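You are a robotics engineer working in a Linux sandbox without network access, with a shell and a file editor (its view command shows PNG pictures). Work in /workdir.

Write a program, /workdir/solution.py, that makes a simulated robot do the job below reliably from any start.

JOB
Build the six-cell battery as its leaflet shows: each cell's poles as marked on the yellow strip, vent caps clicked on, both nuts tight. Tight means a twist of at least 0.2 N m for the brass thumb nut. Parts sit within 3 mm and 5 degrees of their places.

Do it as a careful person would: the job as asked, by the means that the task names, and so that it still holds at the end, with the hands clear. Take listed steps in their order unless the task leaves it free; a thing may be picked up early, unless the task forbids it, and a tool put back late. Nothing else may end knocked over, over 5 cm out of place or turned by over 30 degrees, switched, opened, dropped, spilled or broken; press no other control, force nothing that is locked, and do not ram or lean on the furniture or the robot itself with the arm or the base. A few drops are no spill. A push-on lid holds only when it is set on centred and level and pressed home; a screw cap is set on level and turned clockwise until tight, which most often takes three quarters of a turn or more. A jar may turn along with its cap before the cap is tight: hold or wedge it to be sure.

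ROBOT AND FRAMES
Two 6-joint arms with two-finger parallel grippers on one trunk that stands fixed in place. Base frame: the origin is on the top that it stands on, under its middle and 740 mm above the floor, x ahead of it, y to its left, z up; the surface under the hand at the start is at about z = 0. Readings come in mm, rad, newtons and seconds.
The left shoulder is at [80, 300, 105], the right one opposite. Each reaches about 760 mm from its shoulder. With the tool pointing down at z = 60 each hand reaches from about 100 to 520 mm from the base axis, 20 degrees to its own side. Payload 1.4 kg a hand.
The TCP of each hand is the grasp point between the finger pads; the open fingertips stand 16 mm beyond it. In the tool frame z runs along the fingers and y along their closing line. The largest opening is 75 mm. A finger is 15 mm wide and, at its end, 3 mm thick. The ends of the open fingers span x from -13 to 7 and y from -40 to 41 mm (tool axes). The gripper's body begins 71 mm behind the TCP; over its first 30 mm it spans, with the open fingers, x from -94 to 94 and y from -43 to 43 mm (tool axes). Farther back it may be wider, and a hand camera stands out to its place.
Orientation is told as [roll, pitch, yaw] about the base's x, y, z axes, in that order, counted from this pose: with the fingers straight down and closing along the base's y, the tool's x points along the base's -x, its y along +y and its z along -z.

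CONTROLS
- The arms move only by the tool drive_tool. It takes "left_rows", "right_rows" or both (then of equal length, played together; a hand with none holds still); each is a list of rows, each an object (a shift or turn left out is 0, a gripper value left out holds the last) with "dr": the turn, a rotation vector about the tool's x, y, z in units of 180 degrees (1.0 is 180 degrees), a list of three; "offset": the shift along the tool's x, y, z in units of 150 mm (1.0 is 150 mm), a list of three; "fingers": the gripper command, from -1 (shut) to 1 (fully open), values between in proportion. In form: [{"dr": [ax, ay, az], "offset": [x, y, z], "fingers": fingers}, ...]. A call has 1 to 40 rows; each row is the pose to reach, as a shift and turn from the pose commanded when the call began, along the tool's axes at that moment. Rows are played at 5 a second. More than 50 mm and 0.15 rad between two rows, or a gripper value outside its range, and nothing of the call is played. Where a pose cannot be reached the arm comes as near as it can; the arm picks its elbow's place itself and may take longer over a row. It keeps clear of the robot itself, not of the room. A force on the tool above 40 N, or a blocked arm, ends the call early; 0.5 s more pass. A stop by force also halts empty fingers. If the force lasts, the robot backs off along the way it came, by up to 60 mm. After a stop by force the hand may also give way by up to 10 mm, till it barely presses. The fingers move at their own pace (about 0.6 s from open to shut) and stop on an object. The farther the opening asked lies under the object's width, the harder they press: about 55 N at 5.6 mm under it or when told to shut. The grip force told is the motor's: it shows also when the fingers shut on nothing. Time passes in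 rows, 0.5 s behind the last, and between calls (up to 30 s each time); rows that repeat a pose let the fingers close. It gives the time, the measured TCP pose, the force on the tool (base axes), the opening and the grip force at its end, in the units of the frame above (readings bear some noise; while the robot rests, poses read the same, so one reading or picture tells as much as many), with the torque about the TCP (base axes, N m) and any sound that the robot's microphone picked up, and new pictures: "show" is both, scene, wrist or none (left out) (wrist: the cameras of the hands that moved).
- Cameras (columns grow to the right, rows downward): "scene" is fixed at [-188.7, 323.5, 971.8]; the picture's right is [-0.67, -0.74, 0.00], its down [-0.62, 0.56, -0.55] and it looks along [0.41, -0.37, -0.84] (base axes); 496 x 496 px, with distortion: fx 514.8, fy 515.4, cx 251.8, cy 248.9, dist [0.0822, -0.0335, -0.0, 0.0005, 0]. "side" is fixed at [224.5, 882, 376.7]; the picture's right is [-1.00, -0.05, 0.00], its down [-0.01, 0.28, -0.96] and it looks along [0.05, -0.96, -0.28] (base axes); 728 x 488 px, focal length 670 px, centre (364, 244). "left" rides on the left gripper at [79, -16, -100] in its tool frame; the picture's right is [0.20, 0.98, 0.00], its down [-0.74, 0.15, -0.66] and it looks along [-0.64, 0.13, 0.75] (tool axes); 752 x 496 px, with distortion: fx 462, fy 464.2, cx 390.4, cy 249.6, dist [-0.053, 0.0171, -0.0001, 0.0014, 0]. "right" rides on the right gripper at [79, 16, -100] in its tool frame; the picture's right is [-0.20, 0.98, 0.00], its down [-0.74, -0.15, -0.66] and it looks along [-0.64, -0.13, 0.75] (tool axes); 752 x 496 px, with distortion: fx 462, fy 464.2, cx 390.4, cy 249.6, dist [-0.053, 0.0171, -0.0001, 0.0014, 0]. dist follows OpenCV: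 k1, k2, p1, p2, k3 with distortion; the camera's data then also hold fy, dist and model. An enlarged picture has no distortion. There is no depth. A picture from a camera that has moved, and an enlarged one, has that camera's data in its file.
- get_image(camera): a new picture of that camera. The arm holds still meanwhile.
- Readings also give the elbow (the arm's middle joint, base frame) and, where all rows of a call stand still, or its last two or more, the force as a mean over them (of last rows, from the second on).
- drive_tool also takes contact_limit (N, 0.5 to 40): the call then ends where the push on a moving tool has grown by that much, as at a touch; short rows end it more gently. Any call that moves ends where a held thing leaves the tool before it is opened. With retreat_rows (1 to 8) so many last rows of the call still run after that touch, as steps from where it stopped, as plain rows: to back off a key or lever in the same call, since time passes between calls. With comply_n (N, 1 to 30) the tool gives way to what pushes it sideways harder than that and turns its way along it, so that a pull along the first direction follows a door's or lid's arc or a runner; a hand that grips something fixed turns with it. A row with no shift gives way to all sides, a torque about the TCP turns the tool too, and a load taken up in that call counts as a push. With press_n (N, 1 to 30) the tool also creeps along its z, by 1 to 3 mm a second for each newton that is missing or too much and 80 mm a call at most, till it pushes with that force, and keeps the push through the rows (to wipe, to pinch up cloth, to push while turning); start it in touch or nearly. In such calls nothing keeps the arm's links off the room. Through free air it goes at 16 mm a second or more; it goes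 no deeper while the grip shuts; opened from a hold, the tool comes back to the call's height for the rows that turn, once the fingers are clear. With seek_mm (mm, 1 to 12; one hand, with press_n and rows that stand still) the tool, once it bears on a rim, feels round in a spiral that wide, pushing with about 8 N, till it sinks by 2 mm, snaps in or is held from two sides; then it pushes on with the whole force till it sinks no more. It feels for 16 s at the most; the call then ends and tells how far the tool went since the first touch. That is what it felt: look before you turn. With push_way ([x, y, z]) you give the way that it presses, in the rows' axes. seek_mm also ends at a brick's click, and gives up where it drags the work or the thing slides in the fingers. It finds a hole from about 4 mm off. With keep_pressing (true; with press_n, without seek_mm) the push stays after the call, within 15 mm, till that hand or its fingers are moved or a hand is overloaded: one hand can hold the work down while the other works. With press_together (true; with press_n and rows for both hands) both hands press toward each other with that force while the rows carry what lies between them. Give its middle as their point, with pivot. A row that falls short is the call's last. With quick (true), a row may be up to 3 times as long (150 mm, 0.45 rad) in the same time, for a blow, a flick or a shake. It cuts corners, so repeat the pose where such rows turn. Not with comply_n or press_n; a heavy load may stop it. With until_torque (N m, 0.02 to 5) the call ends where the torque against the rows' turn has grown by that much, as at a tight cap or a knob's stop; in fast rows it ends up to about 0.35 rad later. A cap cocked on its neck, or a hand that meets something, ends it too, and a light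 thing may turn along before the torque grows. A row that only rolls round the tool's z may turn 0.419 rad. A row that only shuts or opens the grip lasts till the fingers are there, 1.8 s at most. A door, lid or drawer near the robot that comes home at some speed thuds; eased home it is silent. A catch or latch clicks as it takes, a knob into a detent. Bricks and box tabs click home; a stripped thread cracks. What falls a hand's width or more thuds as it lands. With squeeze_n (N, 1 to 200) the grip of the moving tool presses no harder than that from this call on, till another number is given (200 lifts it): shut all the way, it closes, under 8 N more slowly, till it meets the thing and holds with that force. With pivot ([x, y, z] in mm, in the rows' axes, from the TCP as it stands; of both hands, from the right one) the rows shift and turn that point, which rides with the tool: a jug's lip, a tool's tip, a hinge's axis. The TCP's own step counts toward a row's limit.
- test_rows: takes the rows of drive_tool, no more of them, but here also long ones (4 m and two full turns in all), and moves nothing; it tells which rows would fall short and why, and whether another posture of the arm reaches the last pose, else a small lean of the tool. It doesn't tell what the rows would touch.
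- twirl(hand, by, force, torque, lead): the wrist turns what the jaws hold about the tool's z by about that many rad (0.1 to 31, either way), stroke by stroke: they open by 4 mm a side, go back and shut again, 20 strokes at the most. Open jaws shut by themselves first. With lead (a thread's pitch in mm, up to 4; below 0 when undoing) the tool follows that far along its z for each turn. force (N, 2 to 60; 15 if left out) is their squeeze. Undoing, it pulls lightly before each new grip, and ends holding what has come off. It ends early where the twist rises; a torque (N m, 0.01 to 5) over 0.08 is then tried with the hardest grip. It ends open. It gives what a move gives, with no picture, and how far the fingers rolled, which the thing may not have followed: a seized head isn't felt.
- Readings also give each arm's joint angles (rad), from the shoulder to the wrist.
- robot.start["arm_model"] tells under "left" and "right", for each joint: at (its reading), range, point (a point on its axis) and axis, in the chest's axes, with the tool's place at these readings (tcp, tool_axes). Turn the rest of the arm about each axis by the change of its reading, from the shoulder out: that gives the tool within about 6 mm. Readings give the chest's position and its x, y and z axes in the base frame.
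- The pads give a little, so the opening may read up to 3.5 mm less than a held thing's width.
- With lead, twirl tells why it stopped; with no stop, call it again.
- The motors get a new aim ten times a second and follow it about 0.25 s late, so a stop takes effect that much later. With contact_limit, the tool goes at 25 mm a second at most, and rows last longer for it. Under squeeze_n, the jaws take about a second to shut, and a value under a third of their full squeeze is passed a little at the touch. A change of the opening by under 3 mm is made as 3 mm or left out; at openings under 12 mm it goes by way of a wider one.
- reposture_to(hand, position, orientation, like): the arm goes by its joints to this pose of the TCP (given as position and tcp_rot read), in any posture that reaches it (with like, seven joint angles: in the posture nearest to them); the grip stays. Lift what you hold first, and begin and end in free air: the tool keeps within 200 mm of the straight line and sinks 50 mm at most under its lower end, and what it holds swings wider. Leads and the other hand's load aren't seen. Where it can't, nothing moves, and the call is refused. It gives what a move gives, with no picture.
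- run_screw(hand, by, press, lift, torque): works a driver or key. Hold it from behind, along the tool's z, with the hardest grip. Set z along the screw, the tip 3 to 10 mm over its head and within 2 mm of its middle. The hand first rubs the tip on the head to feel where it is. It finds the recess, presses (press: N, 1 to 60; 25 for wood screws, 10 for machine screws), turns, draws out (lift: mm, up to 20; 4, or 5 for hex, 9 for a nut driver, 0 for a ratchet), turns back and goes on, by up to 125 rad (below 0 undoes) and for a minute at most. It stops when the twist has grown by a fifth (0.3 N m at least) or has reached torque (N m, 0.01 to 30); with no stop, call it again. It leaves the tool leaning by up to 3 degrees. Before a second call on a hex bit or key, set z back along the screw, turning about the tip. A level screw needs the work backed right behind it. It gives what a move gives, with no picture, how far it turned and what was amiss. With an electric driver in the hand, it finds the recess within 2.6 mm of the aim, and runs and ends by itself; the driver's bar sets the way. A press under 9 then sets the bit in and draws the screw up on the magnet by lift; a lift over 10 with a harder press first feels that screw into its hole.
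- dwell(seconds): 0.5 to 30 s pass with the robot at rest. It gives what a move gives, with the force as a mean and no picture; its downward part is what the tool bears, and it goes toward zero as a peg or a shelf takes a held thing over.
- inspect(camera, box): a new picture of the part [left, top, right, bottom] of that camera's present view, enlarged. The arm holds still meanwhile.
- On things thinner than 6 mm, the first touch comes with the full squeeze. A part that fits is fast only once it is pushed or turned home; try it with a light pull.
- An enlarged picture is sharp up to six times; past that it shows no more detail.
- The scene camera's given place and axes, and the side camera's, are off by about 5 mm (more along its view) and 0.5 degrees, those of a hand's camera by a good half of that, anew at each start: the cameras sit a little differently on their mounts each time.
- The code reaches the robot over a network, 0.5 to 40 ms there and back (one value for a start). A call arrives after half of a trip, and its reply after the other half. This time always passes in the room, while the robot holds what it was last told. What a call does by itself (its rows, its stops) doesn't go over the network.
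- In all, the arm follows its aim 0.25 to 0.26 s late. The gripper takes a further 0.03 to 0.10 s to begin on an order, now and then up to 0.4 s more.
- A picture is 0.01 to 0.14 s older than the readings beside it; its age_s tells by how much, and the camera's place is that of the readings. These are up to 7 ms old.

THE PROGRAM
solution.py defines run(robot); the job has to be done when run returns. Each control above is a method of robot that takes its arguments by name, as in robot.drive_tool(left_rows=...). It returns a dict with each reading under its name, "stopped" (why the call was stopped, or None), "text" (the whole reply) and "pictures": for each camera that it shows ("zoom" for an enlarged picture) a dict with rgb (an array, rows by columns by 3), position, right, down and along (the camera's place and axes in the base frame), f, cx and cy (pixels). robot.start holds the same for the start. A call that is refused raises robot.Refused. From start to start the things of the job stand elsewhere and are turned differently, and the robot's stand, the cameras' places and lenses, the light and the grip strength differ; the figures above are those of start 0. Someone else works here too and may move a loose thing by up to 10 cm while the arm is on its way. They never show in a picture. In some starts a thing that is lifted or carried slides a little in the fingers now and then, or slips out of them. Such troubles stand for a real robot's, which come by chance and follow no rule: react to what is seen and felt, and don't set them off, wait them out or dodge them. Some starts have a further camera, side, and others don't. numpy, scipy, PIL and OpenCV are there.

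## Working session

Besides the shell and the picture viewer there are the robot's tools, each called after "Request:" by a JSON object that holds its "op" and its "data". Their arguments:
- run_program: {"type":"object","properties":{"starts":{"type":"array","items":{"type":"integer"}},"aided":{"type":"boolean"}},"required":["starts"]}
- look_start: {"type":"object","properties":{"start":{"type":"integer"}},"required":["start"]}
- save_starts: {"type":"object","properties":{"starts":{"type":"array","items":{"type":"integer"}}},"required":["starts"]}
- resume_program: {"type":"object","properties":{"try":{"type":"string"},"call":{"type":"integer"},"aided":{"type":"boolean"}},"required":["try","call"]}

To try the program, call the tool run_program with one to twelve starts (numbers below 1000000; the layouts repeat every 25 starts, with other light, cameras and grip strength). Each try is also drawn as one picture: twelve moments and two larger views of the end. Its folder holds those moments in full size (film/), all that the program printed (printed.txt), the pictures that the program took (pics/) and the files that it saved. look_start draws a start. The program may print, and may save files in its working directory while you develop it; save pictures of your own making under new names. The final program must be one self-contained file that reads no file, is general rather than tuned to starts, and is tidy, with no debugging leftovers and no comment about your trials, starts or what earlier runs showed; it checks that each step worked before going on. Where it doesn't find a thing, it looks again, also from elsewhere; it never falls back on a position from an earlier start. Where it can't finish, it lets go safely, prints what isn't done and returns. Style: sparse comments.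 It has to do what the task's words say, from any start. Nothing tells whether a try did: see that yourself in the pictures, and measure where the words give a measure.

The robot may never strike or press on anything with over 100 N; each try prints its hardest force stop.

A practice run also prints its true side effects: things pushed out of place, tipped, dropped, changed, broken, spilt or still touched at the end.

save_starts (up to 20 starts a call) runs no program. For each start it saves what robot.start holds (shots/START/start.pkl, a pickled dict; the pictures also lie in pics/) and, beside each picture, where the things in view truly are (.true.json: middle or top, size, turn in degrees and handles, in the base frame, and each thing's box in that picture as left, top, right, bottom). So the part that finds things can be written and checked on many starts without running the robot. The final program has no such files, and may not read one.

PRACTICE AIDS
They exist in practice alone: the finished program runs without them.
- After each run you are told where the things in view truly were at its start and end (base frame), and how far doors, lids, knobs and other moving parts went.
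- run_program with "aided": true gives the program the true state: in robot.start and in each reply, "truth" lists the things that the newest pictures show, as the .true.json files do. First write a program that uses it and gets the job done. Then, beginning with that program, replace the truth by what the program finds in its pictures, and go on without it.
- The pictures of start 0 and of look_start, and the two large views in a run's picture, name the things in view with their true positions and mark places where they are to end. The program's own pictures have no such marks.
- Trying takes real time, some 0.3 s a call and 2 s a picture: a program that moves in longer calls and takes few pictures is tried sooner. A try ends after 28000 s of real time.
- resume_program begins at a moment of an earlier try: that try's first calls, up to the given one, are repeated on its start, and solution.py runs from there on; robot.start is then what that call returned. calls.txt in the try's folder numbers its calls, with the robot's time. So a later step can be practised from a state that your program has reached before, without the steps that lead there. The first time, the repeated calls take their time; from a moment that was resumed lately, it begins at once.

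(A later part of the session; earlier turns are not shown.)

```bash
cd /workdir; wc -l src/*.py; ls dev; cat dev/mk.sh; cat src/10_geometry.py src/20_shapes.py
```

```text
   173 src/10_geometry.py
   270 src/20_shapes.py
   242 src/30_view.py
    91 src/40_belief.py
   170 src/50_arm.py
   349 src/60_world.py
   116 src/70_space.py
   252 src/80_rig.py
   245 src/85_plan.py
   499 src/90_job.py
  2407 total
armerr.pkl
col1.py
col2.py
colours.pkl
dims1.py
dims2.py
dims3.py
e1.py
e10.py
e11.py
e2.py
e3.py
e4.py
e5.py
e6.py
e7.py
e8.py
e9.py
ed.py
ex0.py
ex1.py
fin0.py
fin1.py
hooks.py
kin0.py
leaf.py
lib.py
ls.py
m1.png
m2.png
mk.sh
mont.py
mounts.pkl
p1.py
p2.py
p3.py
p4.py
p5.py
p6.py
pk.py
plot.py
r_job.py
r_res.py
r_self.py
r_survey.py
r_under.py
replay.py
self.pkl
sum.sh
t1.py
t10.py
t11.py
t12.py
t13.py
t14.py
t15.py
t16.py
t17.py
t18.py
t19.py
t2.py
t20.py
t21.py
t22.py
t23.py
t3.py
t30.py
t31.py
t32.py
t4.py
t5.py
t6.py
t7.py
t8.py
t9.py
tints.py
top.py
v0.py
vs.py
why.py
#!/bin/bash
# mk.sh [extra dev files]: builds solution.py
cd /workdir; cat src/*.py > solution.py; for f in "$@"; do cat dev/$f.py >> solution.py; done; python3 -m py_compile solution.py && wc -l solution.py
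"""Builds the six-cell battery: cells, vent caps, links, cover and thumb nuts, in the leaflet's order."""
import cv2
import numpy as np

cv2.setNumThreads(1)
X, Y, Z = np.eye(3)
DEG = np.pi / 180


# ---------------------------------------------------------------- geometry

def turn(v):
    return cv2.Rodrigues(np.asarray(v, float))[0]


def turn_of(R):
    return cv2.Rodrigues(np.ascontiguousarray(R[:3, :3]))[0].ravel()


def pose(p=(0, 0, 0), R=None):
    T = np.eye(4)
    T[:3, 3] = p
    if R is not None:
        T[:3, :3] = R
    return T


def flat(x, y, yaw=0.0, z=0.0):
    return pose((x, y, z), turn(Z * yaw))


def yaw_of(T):
    return np.arctan2(T[1, 0] - T[0, 1], T[0, 0] + T[1, 1])


def inv(T):
    return pose(-T[:3, :3].T @ T[:3, 3], T[:3, :3].T)


def move(T, P):
    return np.asarray(P) @ T[:3, :3].T + T[:3, 3]


def carry(T, P):
    """The same points under many poses."""
    return P @ T[..., :3, :3].swapaxes(-1, -2) + T[..., None, :3, 3]


def nudge(v):
    return pose(v[:3], turn(v[3:]))


def nudge_of(T):
    return np.r_[T[:3, 3], turn_of(T)]


def skew(v):
    return np.array([[0, -v[2], v[1]], [v[2], 0, -v[0]], [-v[1], v[0], 0]])


def adjoint(T):
    """Carries a small nudge in frame T over to the frame that T is given in."""
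    A = np.zeros((6, 6))
    A[:3, :3] = A[3:, 3:] = T[:3, :3]
    A[:3, 3:] = skew(T[:3, 3]) @ T[:3, :3]
    return A


def spread(mm, deg):
    return np.diag(np.r_[np.broadcast_to(mm, 3), np.broadcast_to(deg, 3) * DEG] ** 2)


def norm(v):
    return np.linalg.norm(v, axis=-1)


def unit(v):
    return v / (norm(v)[..., None] + 1e-12)


def wrap(a):
    return (a + np.pi) % (2 * np.pi) - np.pi


def lean(T):
    return np.arccos(np.clip(T[2, 2], -1, 1))


def between(at, s, rows):
    return np.array([np.interp(at, s, column) for column in np.transpose(rows)]).T


def square(R):
    u, _, v = np.linalg.svd(R)
    return u @ v


def spin(axis, a):
    """Rotations about one base axis, for an array of angles."""
    R = np.zeros(np.shape(a) + (3, 3))
    i, j = (axis + 1) % 3, (axis + 2) % 3
    R[..., axis, axis] = 1
    R[..., i, i] = R[..., j, j] = np.cos(a)
    R[..., j, i] = np.sin(a)
    R[..., i, j] = -R[..., j, i]
    return R


DOWN = np.diag([-1.0, 1, -1])


class Chain:
    """An arm's kinematics. Joints: slew, shoulder, elbow, wrist pitch, wrist lean, roll."""
    UPPER, FORE, CRANK, WRIST, OUT = 264.0, 245.0, 60.0, 74.0, 20.0
    TIP = np.array([44.0, 0, 166.25])
    USED = [0, 1, 3, 4, 5, 6]

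    def __init__(self, model, chest):
        axis = np.array(model['axis'])[self.USED]
        self.base = np.r_[model['point'][0][:2], round(chest[2])]
        s = np.sign(axis[0, 2])
        self.sign = np.array([s, 1, 1, 1, -s, -s])
        self.zero = np.array([0, 0, 0, 0, np.pi / 2, 0])
        ends = (np.array(model['range'])[self.USED].T - self.zero) * self.sign
        self.low, self.high = ends.min(0), ends.max(0)

    def joints(self, reading):
        return (np.array(reading)[self.USED] - self.zero) * self.sign

    def links(self, q):
        """Shoulder, elbow, wrist pitch and wrist points, and the tool pose."""
        a, b, c, d, e, g = np.moveaxis(q, -1, 0)
        r = np.cumsum([self.OUT + 0 * a, self.UPPER * np.sin(b),
                       self.FORE * np.sin(b + c) - self.CRANK * np.cos(b + c), self.WRIST * np.sin(b + c + d)], 0)
        z = np.cumsum([0 * a, self.UPPER * np.cos(b),
                       self.FORE * np.cos(b + c) + self.CRANK * np.sin(b + c), self.WRIST * np.cos(b + c + d)], 0)
        points = np.stack([r * np.cos(a), r * np.sin(a), z], -1) + self.base
        T = np.zeros(np.shape(a) + (4, 4))
        T[..., :3, :3] = spin(2, a) @ spin(1, b + c + d - np.pi) @ spin(0, e) @ spin(2, g) @ DOWN
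        T[..., :3, 3] = points[3] + T[..., :3, :3] @ self.TIP
        T[..., 3, 3] = 1
        return points, T

    def tool(self, q):
        return self.links(q)[1]

    def jacobian(self, q):
        """The tool's nudge, in its own axes, per joint turn."""
        points, T = self.links(q)
        side = spin(2, q[0])[:, 1]
        axes = np.array([Z, side, side, side, spin(2, q[0]) @ spin(1, q[1:4].sum() - np.pi)[:, 0], -T[:3, 2]])
        arms = T[:3, 3] - np.vstack([self.base, points, points[3]])
        return np.vstack([T[:3, :3].T @ np.cross(axes, arms).T, T[:3, :3].T @ axes.T])

    def solve(self, T):
        """Joint angles for tool poses, and how far (rad) they stay within the joints' ranges."""
        w = T[..., :3, 3] - T[..., :3, :3] @ self.TIP - self.base
        a = np.arctan2(w[..., 1], w[..., 0])
        M = spin(2, -a) @ T[..., :3, :3] @ DOWN
        pitch = np.arctan2(M[..., 0, 2], M[..., 2, 2])
        r = norm(w[..., :2]) - self.OUT + self.WRIST * np.sin(pitch)
        z = w[..., 2] + self.WRIST * np.cos(pitch)
        fore = np.hypot(self.FORE, self.CRANK)
        cos = (r * r + z * z - self.UPPER ** 2 - fore ** 2) / (2 * self.UPPER * fore)
        bend = np.arccos(np.clip(cos, -1, 1))
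        b = np.arctan2(r, z) - np.arctan2(fore * np.sin(bend), self.UPPER + fore * np.cos(bend))
        c = bend + np.arctan2(self.CRANK, self.FORE)
        q = np.stack([a, b, c, pitch + np.pi - b - c, np.arcsin(np.clip(-M[..., 1, 2], -1, 1)),
                      np.arctan2(M[..., 1, 0], M[..., 1, 1])], -1)
        return q, np.minimum(self.room(q), 2 * (1.005 - cos))

    def room(self, q):
        return np.minimum(q - self.low, self.high - q).min(-1)


# ---------------------------------------------------------------- the parts' shapes (mm)

WOOD, BLUE, THREAD, RED, BLACK, CREAM, STEEL, ORANGE, COPPER, YELLOW, BRASS, CLEAR, DARK, PAPER, FINGER = range(15)

PITCH, FLOOR, RIM, STUD, STUD_TOP = 42.0, 7.6, 45.5, 143.0, 143.0
LID, COLLAR, NOZZLE, POST_TOP, POST = 90.0, 93.0, 96.3, 105.0, 17.5
LINK_TOP, PLATE = 23.0, 5.0


class Shape:
    """A part's solids, and sample points on the edges that show in a picture."""

    def __init__(self, step):
        self.step, self.boxes, self.rods, self.edges = step, [], [], []

    def _add(self, P, along, n1, n2, radius, inner, outer, hint):
        rows = [np.broadcast_to(np.asarray(v, float), P.shape) for v in (along, n1, n2, hint)]
        self.edges.append(np.c_[P, *rows, np.tile([radius, inner, outer], (len(P), 1))])

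    def _dots(self, a, b):
        a, b = np.asarray(a, float), np.asarray(b, float)
        n = max(1, round(norm(b - a) / self.step))
        return a + ((np.arange(n) + 0.5) / n)[:, None] * (b - a), unit(b - a)

    def corner(self, a, b, n1, n2, stuff, radius=0.0):
        self._add(*self._dots(a, b), n1, n2, radius, stuff, -1, np.add(n1, n2))

    def border(self, a, b, face, inner, outer, outward):
        self._add(*self._dots(a, b), face, face, 0, inner, outer, outward)

    def solid(self, lo, hi, stuff):
        self.boxes.append(np.r_[np.minimum(lo, hi), np.maximum(lo, hi), stuff])

    def box(self, lo, hi, stuff, radius=0.0, without=(), solid=True):
        """without: outward normals of the faces that lie against something and have no edges."""
        ends = np.array([np.minimum(lo, hi) + radius, np.maximum(lo, hi) - radius])
        if solid:
            self.solid(ends[0] - 0.5 * radius, ends[1] + 0.5 * radius, stuff)
        for k in range(3):
            i, j = (k + 1) % 3, (k + 2) % 3
            for si, sj in ((0, 0), (0, 1), (1, 0), (1, 1)):
                n1, n2 = np.eye(3)[i] * (2 * si - 1), np.eye(3)[j] * (2 * sj - 1)
                if not any(n1 @ w > 0.5 or n2 @ w > 0.5 for w in without):
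                    e = ends.copy()
                    e[:, i], e[:, j] = ends[si, i], ends[sj, j]
                    self.corner(e[0], e[1], n1, n2, stuff, radius)

    def _round(self, r, face):
        n = int(np.clip(2 * np.pi * r / self.step * 1.5, 8, 36))
        u = np.roll(np.abs(face), 1)
        t = np.arange(n)[:, None] * 2 * np.pi / n
        out = np.cos(t) * u + np.sin(t) * np.cross(face, u)
        return out, np.cross(face, out)

    def disc(self, centre, r, face, inner, outer, hole=False):
        out, along = self._round(r, face)
        self._add(centre + r * out, along, face, face, 0, inner, outer, -out if hole else out)

    def rim(self, centre, r, face, stuff, radius=0.0):
        out, along = self._round(r, face)
        self._add(centre + (r - radius) * out - radius * face, along, face, out, radius, stuff, -1, face + out)

    def rod(self, x, y, z0, z1, r, stuff, sides=True):
        self.rods.append([x, y, z0, z1, r, stuff])
        for s in (-1, 1) if sides else ():
            self._add(*self._dots((x, y, z0), (x, y, z1)), 0, 0, s * r, stuff, -1, 0)

    def done(self, key):
        self.key = np.array(key, float)
        self.boxes = np.array(self.boxes, np.float32).reshape(-1, 7)
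        self.rods = np.array(self.rods, np.float32).reshape(-1, 6)
        self.edges = np.vstack(self.edges)
        r = self.rods
        self.hull = np.vstack([self.boxes[:, :6], np.c_[r[:, :2] - r[:, 4:5], r[:, 2], r[:, :2] + r[:, 4:5], r[:, 3]]])
        self.lo, self.hi = self.hull[:, :3].min(0), self.hull[:, 3:].max(0)
        self.middle, self.size = (self.lo + self.hi) / 2, norm(self.hi - self.lo) / 2
        self.bulk, fine = self.lattice(27), self.lattice(max(13.5, self.size / 8))
        self.skin = fine[(np.minimum(fine - self.lo, self.hi - fine) < 0.1).any(1)]
        return self

    def lattice(self, step):
        return np.stack(np.meshgrid(*(np.linspace(a, b, 2 + int((b - a) / step)) for a, b in zip(self.lo, self.hi))), -1).reshape(-1, 3)

    def laid(self, axis, deg):
        """The pose of the part when tipped about a level axis, over the origin and touching the table."""
        R, rims = turn(axis * deg * DEG), self.edges[self.edges[:, 12:15].any(1)]
        return pose(np.r_[-R[:2] @ self.middle, (rims[:, 15] - rims[:, :3] @ R[2]).max()], R) if deg else np.eye(4)

    def cast(self, eye, rays, shrink=0.25):
        """How far along each ray the part is first hit, and the stuff there."""
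        eye, d = eye.astype(np.float32), rays.astype(np.float32) + np.float32(1e-9)
        b, r = self.boxes, self.rods
        near, far = np.float32(0), np.float32(np.inf)
        for k in range(3):
            t0, t1 = (b[:, k] + shrink - eye[k]) / d[:, k, None], (b[:, k + 3] - shrink - eye[k]) / d[:, k, None]
            near, far = np.maximum(near, np.minimum(t0, t1)), np.minimum(far, np.maximum(t0, t1))
        hits = np.where(near < far, near, np.inf)
        e = eye[:2] - r[:, :2]
        a = (d[:, :2] ** 2).sum(1)[:, None]
        mid = -(d[:, :2] @ e.T) / a
        off = d[:, :1] * e[:, 1] - d[:, 1:2] * e[:, 0]
        half = np.sqrt(np.maximum(a * (r[:, 4] - shrink) ** 2 - off ** 2, 0)) / a
        t0, t1 = (r[:, 2] + shrink - eye[2]) / d[:, 2:], (r[:, 3] - shrink - eye[2]) / d[:, 2:]
        near, far = np.maximum(mid - half, np.minimum(t0, t1)), np.minimum(mid + half, np.maximum(t0, t1))
        hits = np.c_[hits, np.where((near < far) & (near > 0), near, np.inf)]
        return hits.min(1), np.r_[b[:, 6], r[:, 5]].astype(int)[hits.argmin(1)]

    def outline(self, eye):
        """Edge points that face the eye: place, direction, way out, stuff inside and outside (-1: behind)."""
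        E = self.edges
        P, along, n1, n2, hint, radius = E[:, :3], E[:, 3:6], E[:, 6:9], E[:, 9:12], E[:, 12:15], E[:, 15]
        view = unit(P - eye)
        out = unit(np.cross(along, view))
        side = ~hint.any(1)
        out *= np.where(side, np.sign(radius), np.where((out * hint).sum(1) < 0, -1, 1))[:, None]
        f1, f2 = (n1 * view).sum(1) < 0, (n2 * view).sum(1) < 0
        inner, outer = E[:, 16].astype(int), E[:, 17].astype(int)
        crease = f1 & f2 & (outer < 0)
        keep = (f1 | f2 | side) & ~(crease & (radius > 0.6)) & (norm(np.cross(along, view)) > 0.15)
        keep &= (outer < 0) | ((n1 * view).sum(1) < -0.2)
        P = P + np.abs(radius)[:, None] * np.where(crease[:, None], unit(hint), out)
        return P[keep], along[keep], out[keep], inner[keep], np.where(crease, inner, outer)[keep]


def cell_shape():
    s = Shape(3.0)
    s.box((-16, -26, 0), (16, 26, 78), CREAM, 1.5, [Z])
    s.box((-16, -10, 78), (16, 10, LID), CREAM, 0.5, [Y, -Y, -Z])
    s.rod(0, 0, LID, NOZZLE - 2, 4.5, CREAM, False)
    s.rod(0, 0, LID, NOZZLE, 3.0, CREAM, False)
    s.disc((0, 0, NOZZLE), 2.5, Z, DARK, CREAM)
    for k, stuff in ((-1, RED), (1, BLACK)):
        s.box((-16, 10 * k, 78), (16, 26 * k, LID), stuff, 0.5, [-k * Y, -Z])
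        s.border((-16, 10 * k, LID), (16, 10 * k, LID), Z, stuff, CREAM, -k * Y)
        s.border((-16, 26 * k, 78.2), (16, 26 * k, 78.2), k * Y, stuff, CREAM, -Z)
        for j in (-1, 1):
            s.border((16 * j, 10 * k, 78), (16 * j, 10 * k, LID), j * X, stuff, CREAM, -k * Y)
            s.border((16 * j, 10 * k, 78.2), (16 * j, 26 * k, 78.2), j * X, stuff, CREAM, -Z)
        s.rod(0, POST * k, LID, COLLAR, 6, stuff, False)
        s.rod(0, POST * k, COLLAR, 100.5, 3.5, STEEL)
        s.rod(0, POST * k, 100.5, POST_TOP, 2.2, STEEL, False)
        s.rim((0, POST * k, POST_TOP), 2, Z, STEEL)
    return s.done((0, -18, 88))


def carrier_shape():
    s = Shape(5.0)
    half, wide = 126.4, 31.4
    s.box((-156, -40, 1.5), (156, 40, FLOOR), BLUE, 0.5, [-Z])
    s.box((-half, -wide, FLOOR), (half, wide, RIM), BLUE, 0, [-Z], False)
    for k in (-1, 1):
        s.solid((-half, wide * k, FLOOR), (half, 26.6 * k, 42.5), BLUE)
        s.solid((-half, wide * k, FLOOR), (half, 30 * k, RIM - 0.5), BLUE)
        s.rod(STUD * k, 0, 12, STUD_TOP - 15, 2.9, STEEL)
    for i in range(7):
        x = (i - 3) * PITCH
        s.solid((max(x - 4.4, -half), -27, FLOOR), (min(x + 4.4, half), 27, 42.5), BLUE)
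    for i in range(6):
        x = (i - 2.5) * PITCH
        for k in (-1, 1):
            s.corner((x + 16.6 * k, -23, 41.5), (x + 16.6 * k, 23, 41.5), -k * X, Z, BLUE)
            s.corner((x - 13, 26.6 * k, 41.5), (x + 13, 26.6 * k, 41.5), -k * Y, Z, BLUE)
    s.step = 1.1
    for k in (-1, 1):
        s.rod(STUD * k, 0, STUD_TOP - 15, STUD_TOP - 2, 2.9, THREAD)
        s.rim((STUD * k, 0, STUD_TOP), 1.8, Z, THREAD)
    return s.done((0, 0, 25))


def link_shape():
    s = Shape(1.5)
    s.box((-29, -7, 0), (29, 7, 3.7), COPPER)
    s.box((-11.9, -6.9, 2.5), (11.9, 6.9, LINK_TOP), ORANGE, 1.5, [-Z])
    for k in (-1, 1):
        s.disc((PITCH / 2 * k, 0, 3.7), 4.3, Z, COPPER, -2, hole=True)
        s.disc((PITCH / 2 * k, 0, 0), 4.3, -Z, COPPER, -2, hole=True)
    return s.done((0, 0, 12))


def cap_shape():
    s = Shape(1.2)
    s.rod(0, 0, 5, 14.5, 7.9, YELLOW)
    s.rod(0, 0, 0, 15.7, 7.5, YELLOW, False)
    s.rim((0, 0, 16.1), 7.9, Z, YELLOW, 1.6)
    s.rim((0, 0, 0), 7.5, -Z, YELLOW)
    s.disc((0, 0, 16.1), 0.9, Z, DARK, YELLOW)
    s.disc((0, 0, 0), 4.7, -Z, YELLOW, YELLOW, hole=True)
    return s.done((0, 0, 9))


def nut_shape():
    s = Shape(1.5)
    s.rod(0, 0, 6.6, 15.4, 12.7, BRASS)
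    s.rod(0, 0, 0, 7, 6.75, BRASS, False)
    s.rim((0, 0, 16), 12.45, Z, BRASS)
    s.rim((0, 0, 6.3), 12.7, -Z, BRASS)
    s.rim((0, 0, 0.7), 6.75, -Z, BRASS)
    s.step = 3.0
    s.disc((0, 0, 16), 3.3, Z, DARK, BRASS)
    s.disc((0, 0, 0), 3.1, -Z, DARK, BRASS)
    return s.done((0, 0, 11))


def cover_shape():
    s = Shape(3.0)
    s.box((-49.8, -7.5, 24), (49.8, 7.5, 40), BLACK, 2.0)
    for k in (-1, 1):
        s.box((36.2 * k, -7.4, PLATE - 1), (49.8 * k, 7.4, 25), BLACK, 1.0, [Z, -Z])
        s.disc((STUD * k, 0, PLATE), 4.2, Z, CLEAR, -2, hole=True)
    s.step = 7.0
    s.box((-156, -28, 0), (156, 28, PLATE), CLEAR)
    return s.done((0, 0, 27))


def leaflet_shape():
    s = Shape(10.0)
    s.box((0, -215.5, 0), (2, 215.5, 305), PAPER)
    s.done((0, 0, 152))
    s.hull[0, 3] = s.hi[0] = 90  # its prop
    return s


SHAPES = dict(carrier=carrier_shape(), cell=cell_shape(), cap=cap_shape(), link=link_shape(),
              cover=cover_shape(), nut=nut_shape(), leaflet=leaflet_shape())

# One finger, y counted from its inner face: the outline that its camera sees, and two convex pieces that hold it.
FINGER_LINE = np.array([(6.2, 22.5, -47.6), (6.1, 7.7, -11.5), (5.9, 2.6, 16), (5.9, 0.1, 16), (-4.9, 0.1, 16),
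                        (-17.3, 0.15, 2.5), (-51.9, 2.4, -36.1)])
FINGER_PIECES = [np.array([(6, 0, 16), (6, 2.7, 16), (-5, 0, 16), (-5, 2.7, 16), (6, 0, -12), (6, 7.8, -12), (-30, 0, -12),
                           (-30, 3, -12)]),
                 np.array([(6, 0, -11), (6, 7.7, -11), (-30, 0, -11), (6, 23, -48), (6, 0, -48), (-62, 1, -48), (6, 25, -80),
                           (6, 0, -80), (-80, 1, -70), (-60, 20, -70)])]


def finger_shape(opening):
    s = Shape(1.5)
    s.solid((0, 0, -200), (1, 1, -199), BLACK)
    for side in (-1, 1):
        line = (FINGER_LINE + (0, opening / 2, 0)) * (1, side, 1)
        for a, b, out in zip(line, line[1:], (Y * side, Y * side, Z, -X, -X, -X)):
            s.border(a, b, unit(X - Z), FINGER, WOOD, out)
    return s.done((0, 0, 0))


def camera_mount(side):
    R = np.array([[0.2029, -0.7386, -0.6429], [0.9792, 0.153, 0.1332], [0, -0.6565, 0.7543]])
    return pose((78.65, -16.35 * side, -99.7), square(np.diag([1, side, 1]) @ R @ np.diag([side, 1, 1])))


def beads(*stops):
    """Balls (x, y, z, radius) strung closely along a line of such balls."""
    stops = np.array(stops, float)
    counts = [int(norm(b[:3] - a[:3]) / (a[3] + b[3] + 3) * 1.4) + 1 for a, b in zip(stops, stops[1:])]
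    return np.vstack([np.linspace(a, b, n, endpoint=False) for a, b, n in zip(stops, stops[1:], counts)] + [stops[-1]])


FINGER_BALLS = np.vstack([beads((4.5, 1.4, 14.6, 1.5), (2.5, 4, -11, 4), (-3, 13, -52, 12)),
                          beads((-3.5, 1.4, 14.6, 1.5), (-15, 2.3, 1.5, 2.5), (-46, 5, -35, 5), (-76, 11, -60, 11)),
                          beads((-6, 3, -2, 3), (-28, 12, -50, 12)), [(-50, 12, -56, 11)]])


def hand_balls(side):
    rails = [beads((x, -34, -74, 15), (x, 34, -74, 15)) for x in (-76, -44, -12)]
    return np.vstack(rails + [beads((-44, 0, -105, 34), (-44, 0, -190, 34)), [(-78, 0, -98, 20)],
                              beads((-5, -4 * side, -120, 11), (62, -14 * side, -110, 10)), [(85, -17 * side, -107, 21)]])


POLE_BALLS = beads((-2, 0, 15, 60), (-5, 0, 85, 44), (-150, 0, 620, 32))
```

```bash
cd /workdir; cat src/85_plan.py
```

```text
# ---------------------------------------------------------------- ways to hold a part

class Grips:
    """The tool's poses in a part's frame: by closing line (degrees, width, height) and by lean about that line.

    The height is the fingertips' on a part that stands, and the pad's on one that has fallen."""
    # By kind: turns that leave the part alike, the rise that frees the fingers, and the height to lift it by.
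    SIZES = dict(cell=(1, 38, 120), cap=(12, 13, 60), link=(2, 17, 65), cover=(2, 20, 70), nut=(12, 12, 60))

    def __init__(self, kind, lines, tilts=(-45, -30, -15, 0, 10, 20, 28, 34, 39, 43), pad=(0.5, 0, 10), fallen=False, slants=(0,)):
        (turns, self.clear, self.top), self.kind, self.pad, found = self.SIZES[kind], kind, np.array(pad), []
        self.turns = np.array([flat(0, 0, 2 * np.pi * k / turns) for k in range(turns)])
        hand = np.vstack([hand_balls(1), hand_balls(-1)])
        for (yaw, width, height), tilt, slant in itertools.product(lines, tilts, slants):
            T = pose(R=spin(2, yaw * DEG) @ spin(0, slant * DEG) @ spin(1, -tilt * DEG) @ DOWN) @ pose(-self.pad)
            T[2, 3] += height - (0 if fallen else move(T, FINGER_LINE)[:, 2].min())
            if (box_gaps(move(T, hand[:, :3]), SHAPES[kind].hull) > hand[:, 3] + 3).all():
                found.append((T, width + abs(slant) / 8, 0.0 if fallen else 0.7 * ((tilt - 5) / 30) ** 2, tilt))
        self.poses, self.widths, self.costs, self.tilts = map(np.array, zip(*found))


CELL_LINES, ALL_ROUND = [(0, 52), (90, 32), (180, 52), (270, 32)], np.arange(-180, 180, 7.5)
GRIPS = dict(cell=Grips('cell', [(*line, 68) for line in CELL_LINES], range(-45, 61, 15), (-2, 0, 2)),
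             cap=Grips('cap', [(0, 16, 3.5)]),
             link=Grips('link', [(0, 14, 7), (90, 24, 7)]),
             cover=Grips('cover', [(0, 15, 21)], range(-50, 41, 10)),
             nut=Grips('nut', [(0, 25.6, 5)]))
# For tight corners: the closing line slants, and the part squares itself between the fingers.
ASKEW = dict(cell=Grips('cell', [(*line, 68) for line in CELL_LINES], range(-45, 61, 15), (-2, 0, 2), slants=(-18, -9, 9, 18)),
             cap=Grips('cap', [(0, 16, 5)], slants=(-24, -12, 12, 24)),
             link=Grips('link', [(0, 14, 7), (90, 24, 9)], slants=(-24, -12, 12, 24)),
             cover=Grips('cover', [(0, 15, 23)], range(-50, 41, 10), slants=(-16, -8, 8, 16)),
             nut=Grips('nut', [(0, 25.6, 6.5)], slants=(-18, -9, 9, 18)))
RIGHTING = dict(cell=Grips('cell', [(*line, z) for line in CELL_LINES for z in (76, 48, 20)], range(-120, 121, 15), (0, 0, 7), True),
                cap=Grips('cap', [(0, 16, 8)], ALL_ROUND, (0.5, 0, 12.5), True),
                link=Grips('link', [(0, 14, 14), (90, 24, 15), (90, 58, 2)], ALL_ROUND, (0.5, 0, 12.5), True),
                cover=Grips('cover', [(0, 15, 32)], range(-60, 61, 15), fallen=True),
                nut=Grips('nut', [(0, 25.6, 9.5)], ALL_ROUND, (0.5, 0, 12.5), True))


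COVER_SEAT = FLOOR + COLLAR + LINK_TOP
NUT_SEAT, THREAD_START, THREAD_PITCH, NUT_OPENING = COVER_SEAT + PLATE, 5.5, 1.0, 42.0
# The height over its place at which a part first meets what takes it. A nut's place is where the thread begins.
ENTRY = dict(cell=RIM - FLOOR, cap=NOZZLE - LID, link=POST_TOP - COLLAR, cover=STUD_TOP - COVER_SEAT,
             nut=STUD_TOP - NUT_SEAT - THREAD_START)


class Place:
    def __init__(self, kind, name, holder, T, pockets=()):
        self.kind, self.name, self.holder, self.T, self.pockets = kind, name, holder, T, pockets
        self.entry, self.part, self.tight, self.rest = ENTRY[kind] * (holder is not None), None, False, T

    def base(self):
        return self.holder.part if isinstance(self.holder, Place) else self.holder

    def where(self):
        T = self.T if self.holder is None else self.base().where() @ self.T
        if self.pockets:
            a, b = (move(p.part.where(), (0, self.T[1, 3] * p.T[1, 1], COLLAR)) for p in self.pockets)
            T = pose((a + b) / 2, square(np.c_[unit(b - a), np.cross(T[:3, 2], unit(b - a)), T[:3, 2]]))
        return T

class Planner:
    TWISTS = np.array([flat(0, 0, a * DEG) for a in range(360, -361, -5)])
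    # Tilts from which a part that is let go rights itself.
    TILTS = dict(cell=(0, 10), cap=(0, 10, 20), nut=(0, 10, 18), link=(0, 10, 22), cover=(0,))

    def __init__(self, rig):
        self.arms, self.world, self.space = rig.arms, rig.world, rig.space
        self.spare, self.askew, self.barred = 8.0, False, []

    def rises(self, kind, entry):
        exact = max(entry, GRIPS[kind].clear) + 4
        return np.r_[0, exact / 2, exact, np.linspace(exact, GRIPS[kind].top, 4)[1:]]

    def rate(self, arm, grips, Ts, entry=0.0, skip=None, wanted=True):
        """Costs of holding a part and lifting it, by its pose and by grip. A part in the hand has only the grip that it is in."""
        kind, shape, rises, held = grips.kind, SHAPES[grips.kind], self.rises(grips.kind, entry), skip and skip is arm.held
        poses, widths = (inv(skip.T)[None], np.array([arm.width])) if held else (grips.poses, grips.widths)
        costs, spare, least = np.full((len(Ts), len(poses)), np.inf), *((8, -3.5) if held else (self.spare, self.spare / 2 - 4))
        tools = Ts[:, None] @ poses
        room, slant = arm.solve(tools)[1], abs(tools[..., 2, 1])
        rolled = 13 * DEG * (kind == 'cover' and entry > 0)
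        s, g = np.nonzero((room > (0.036 if held else 0.06) - rolled) & (slant < 0.72) & (tools[..., 2, 2] < -0.2) & wanted)
        if len(s):
            Q, leans = arm.column(Ts[s], poses[g], rises)
            ok = (leans[:, 2] <= rolled) & (leans.max(1) < (24 if kind == 'cell' else 50) * DEG) & (abs(np.diff(Q, axis=1)).max((1, 2)) < 0.8)
            s, g, Q, leans = s[ok], g[ok], Q[ok], leans[ok]
        if len(s):
            bulk = shape.bulk - 7 * np.sign(np.round(shape.bulk - shape.middle)) * (grips is RIGHTING[kind])
            load = carry(np.linalg.inv(poses[g]), bulk)[:, None]
            load = np.where((rises > entry + 3)[:, None, None], load, -arm.chain.TIP * 0.8).reshape(Q.size // 6, -1, 3)
            gaps = self.space.gaps(arm, Q.reshape(-1, 6), np.repeat(widths[g] + spare, len(rises)), load, skip)
            gaps = gaps.reshape(len(s), len(rises), -1).min(1)
            cost = (3 * np.exp(-gaps / 5) + 4 * np.maximum(1 - gaps, 0)).sum(1) + 6 * slant[s, g]
            cost += 6 * np.exp(-arm.chain.room(Q[:, 2]) / 0.06) + 3 * np.exp(-np.maximum(room[s, g], 0) / 0.1)
            cost += (leans.max(1) / (15 if kind == 'cell' else 50) + leans[:, 2] / 3) / DEG
            end_low = abs((arm.where(Q[:, 2]) @ np.linalg.inv(poses[g]))[:, 2, 0]) * shape.hi[0] * (rolled > 0)
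            costs[s, g] = np.where((gaps.min(1) > least) & (end_low < 3), cost + end_low, np.inf)
        if kind == 'nut' and entry:
            costs += sum(np.minimum(np.roll(costs, k, 0), 12) / (1 + k) for k in (1, 2, 3)) / 2
        return costs

    def grips(self, part):
        return (RIGHTING if part.fallen() else ASKEW if self.askew else GRIPS)[part.kind]

    def at_part(self, arm, part):
        """After failures with a part the costs are stirred, so that other grips get their turn."""
        grips = self.grips(part)
        costs = self.rate(arm, grips, part.where() @ grips.turns, self.sunk(part), part) + grips.costs
        return costs + part.failures * np.random.default_rng([part.failures, arm.side + 1]).uniform(1, 3, costs.shape[1])

    def sunk(self, part):
        """How deep a loose part may sit on or in another one."""
        return ENTRY[part.kind] * (part.where()[2, 3] > 5 and not part.fallen())

    def at_place(self, arm, place, part=None):
        grips = GRIPS[place.kind]
        return self.rate(arm, grips, place.where() @ grips.turns, place.entry, part)

    def sweep(self, arm, T, grasp, nut):
        """Joint angles for turning a nut clockwise from +360 to -360 degrees, and which of them the arm can take."""
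        Q, room = arm.solve(T @ self.TWISTS @ grasp)
        free = room > 0.05
        if free.any():
            free[free] = self.space.gaps(arm, Q[free], NUT_OPENING, skip=nut).min(1) > 1
        free[1:] &= ~free[:-1] | (abs(np.diff(Q, axis=0)).max(1) < 0.3)
        return Q, free

    def stroke(self, nut, T):
        """The arm, and the tool's poses about a nut at T, for the longest turn that can be made in one grip."""
        grips, ways = GRIPS['nut'], []
        for arm in self.arms:
            for grasp, cost in zip(grips.poses, grips.costs):
                free = self.sweep(arm, T, grasp, nut)[1]
                for a, b in np.nonzero(np.diff(np.r_[0, free, 0]))[0].reshape(-1, 2):
                    starts = [i for i in range(a, min(b - 5, a + 6)) if self.open_above(arm, T @ self.TWISTS[i], grasp, nut)]
                    if starts:
                        poses = self.TWISTS[starts[0]:min(b, starts[0] + 34)] @ grasp
                        ways.append((len(poses) - 3 * cost + (abs(arm.q - arm.rest).max() > 0.1), arm, poses))
        if not ways:
            raise Trouble('no way to turn a nut')
        return max(ways, key=lambda way: way[0])[1:]

    def open_above(self, arm, T, grasp, nut):
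        Q, leans = arm.column(T[None], grasp[None], np.array([0, 12, 24, 45.0]))
        return leans[0, 2] == 0 and np.isfinite(leans).all() and self.space.gaps(arm, Q[0], NUT_OPENING, skip=nut).min() > 1

    def spots(self, part, count):
        """Free points of the table for setting a part down, the handiest first."""
        floor, radius = self.world.floor, norm(part.shape.hi[:2])
        bare = cv2.distanceTransform(np.uint8((floor.votes > 0) | (floor.near(part, 25) & (part.holder is None))), cv2.DIST_L2, 5) * floor.STEP
        P = floor.grid[(bare > min(radius, 35) + 10) & (floor.grid[..., 0] > 110) & floor.inside(100)]
        free = np.min([box_gaps(move(inv(t.where()), P + 3 * Z), t.shape.hull) for t in self.world.shown() if t is not part], 0)
        reach = np.max([norm(P - arm.chain.base) for arm in self.arms], 0)
        cost = np.where(free > min(radius, 30) + 18, reach / 60 + 40 / np.maximum(free - min(radius, 30), 1) + (free < 60), np.inf)
        found = []
        for p in self.barred:
            cost += 10 * (norm(P - p) < 70)
        while len(found) < count and np.isfinite(cost).any():
            found.append(P[cost.argmin()])
            cost[norm(P - found[-1]) < 35 + 3 * len(found)] = np.inf
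        return found

    def stands(self, part, p, upright, tilts=(0,)):
        """Ways to let a part go at p, upright or else lying: its poses, those that it then settles in, and their costs."""
        kind, rng = part.kind, np.random.default_rng([part.moves, part.failures, int(norm(p))])
        yaws = rng.uniform(0, np.pi) + np.arange(8) * np.pi / 4
        ways = [(part.shape.laid(axis, deg + tilt), part.shape.laid(axis, deg), abs(tilt) / 8)
                for deg in ([0] if upright else FALLEN[kind][1]) for tilt in tilts for axis in FALLEN[kind][0][:4 if deg or tilt else 1]]
        ways = [(flat(*p[:2], yaw) @ T, flat(*p[:2], yaw) @ rest, cost) for T, rest, cost in ways for yaw in yaws]
        Ts, rests, costs = map(np.array, zip(*ways))
        P = carry(rests, part.shape.bulk).reshape(-1, 3)
        for thing in self.world.shown():
            if thing is not part and norm(thing.middle() - p) < thing.shape.size + 2 * part.shape.size + 15:
                costs[box_gaps(move(inv(thing.where()), P), thing.shape.hull).reshape(len(Ts), -1).min(1) < 15] = np.inf
        return Ts, rests, costs

    def there(self, arm, part, grips, Ts, costs, wanted=True):
        """Costs of setting a part down, by pose and by grip."""
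        turns = grips.turns[:1]
        if part is arm.held and len(grips.turns) > 1:
            across = grips.turns[:, :3, :3] @ part.T[1, :3]
            turns = grips.turns if len(grips.turns) == 2 else grips.turns[abs(across[:, 1]) > 0.96]
        elif len(grips.turns) > 1:
            turns = grips.turns[::len(grips.turns) // 2]
        wanted = np.repeat(np.isfinite(costs), len(turns))[:, None] & wanted
        rated = self.rate(arm, grips, (Ts[:, None] @ turns).reshape(-1, 4, 4), 0.0, part, wanted)
        return rated.reshape(len(Ts), len(turns), -1).min(1) + costs[:, None]

    def ends(self, places):
        """What each grip costs at the best of these places. A steep one hides a cell's pocket from the hand's camera."""
        costs = {arm: [self.at_place(arm, place).min(0) + 5 * (GRIPS[place.kind].tilts > 45) for place in places] for arm in self.arms}
        return {arm: np.min(costs[arm] or [0], 0) for arm in self.arms}

    def afterward(self, part, T, ends):
        """What it costs to go on with a part that has been set down at T."""
        grips, costs = (RIGHTING if lean(T) > 0.1 else GRIPS)[part.kind], [np.inf]
        held = {arm: arm.held for arm in self.arms}
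        for arm in self.arms:
            arm.held = None
            if lean(T) > 0.1:
                first = self.rate(arm, grips, T @ grips.turns, skip=part).min(0)
                Ts, _, extra = self.stands(part, move(T, part.shape.middle), True, self.TILTS[part.kind])
                costs.append((first + self.there(arm, part, grips, Ts, extra, np.isfinite(first))).min() + 10)
            elif np.isfinite(ends[arm]).any():
                costs.append((self.rate(arm, grips, T @ grips.turns, skip=part).min(0) + grips.costs + ends[arm]).min())
            arm.held = held[arm]
        return min(costs)

    def relay(self, arm, part, first, ends, limit=np.inf):
        """The best spot for setting a part down and taking it anew: the whole cost, the spot, and each grip's cost there."""
        best, grips, odd = (limit, None, None), self.grips(part), part.fallen() or part is arm.held
        for upright in (True, False)[:1 + odd]:
            tilts = (0,) if not odd else self.TILTS[part.kind] if upright else (0, 10)
            for p in self.spots(part, 12 if odd else 8):
                Ts, rests, costs = self.stands(part, p, upright, tilts)
                there = self.there(arm, part, grips, Ts, costs, np.isfinite(first))
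                sums = (first + there).min(1) + 4 + 3 * part.moves
                for i in np.argsort(sums)[:4 if upright else 2]:
                    if sums[i] + (1 if upright else 14) < best[0]:
                        spot = Place(part.kind, 'a free spot', None, Ts[i])
                        spot.rest = rests[i]
                        cost = sums[i] + min(self.afterward(part, rests[i], ends), 60 + 9 * lean(rests[i]) if odd else np.inf)
                        best = min(best, (cost, spot, there[i]), key=lambda way: way[0])
            if best[0] < 45:
                break
        return best

    def choose(self, parts, places):
        """The next move: its cost, an arm, a part, the places it may go to, and what each grip costs from there on."""
        idle, ends = {arm: 0.7 * (abs(arm.q - arm.rest).max() < 0.1) for arm in self.arms}, self.ends(places * (not self.askew))
        picks = {(arm, part): self.at_part(arm, part).min(0) + idle[arm] for arm in self.arms for part in parts}
        keys = sorted((key for key in picks if np.isfinite(picks[key]).any()), key=lambda key: picks[key].min())
        standing, fallen = ([key for key in keys if key[1].fallen() == down] for down in (False, True))
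        ways = [((picks[arm, part] + ends[arm]).min(), arm, part, places, ends[arm]) for arm, part in standing]
        best = min(ways, key=lambda way: way[0], default=(np.inf,) * 5)
        for arm, part in fallen[:3] + standing[:2]:
            urgent = 20 * part.fallen()
            if best[0] + urgent > 9:
                cost, spot, there = self.relay(arm, part, picks[arm, part], ends, best[0] + urgent)
                best = (cost - urgent, arm, part, [spot], there) if spot else best
        return best
```

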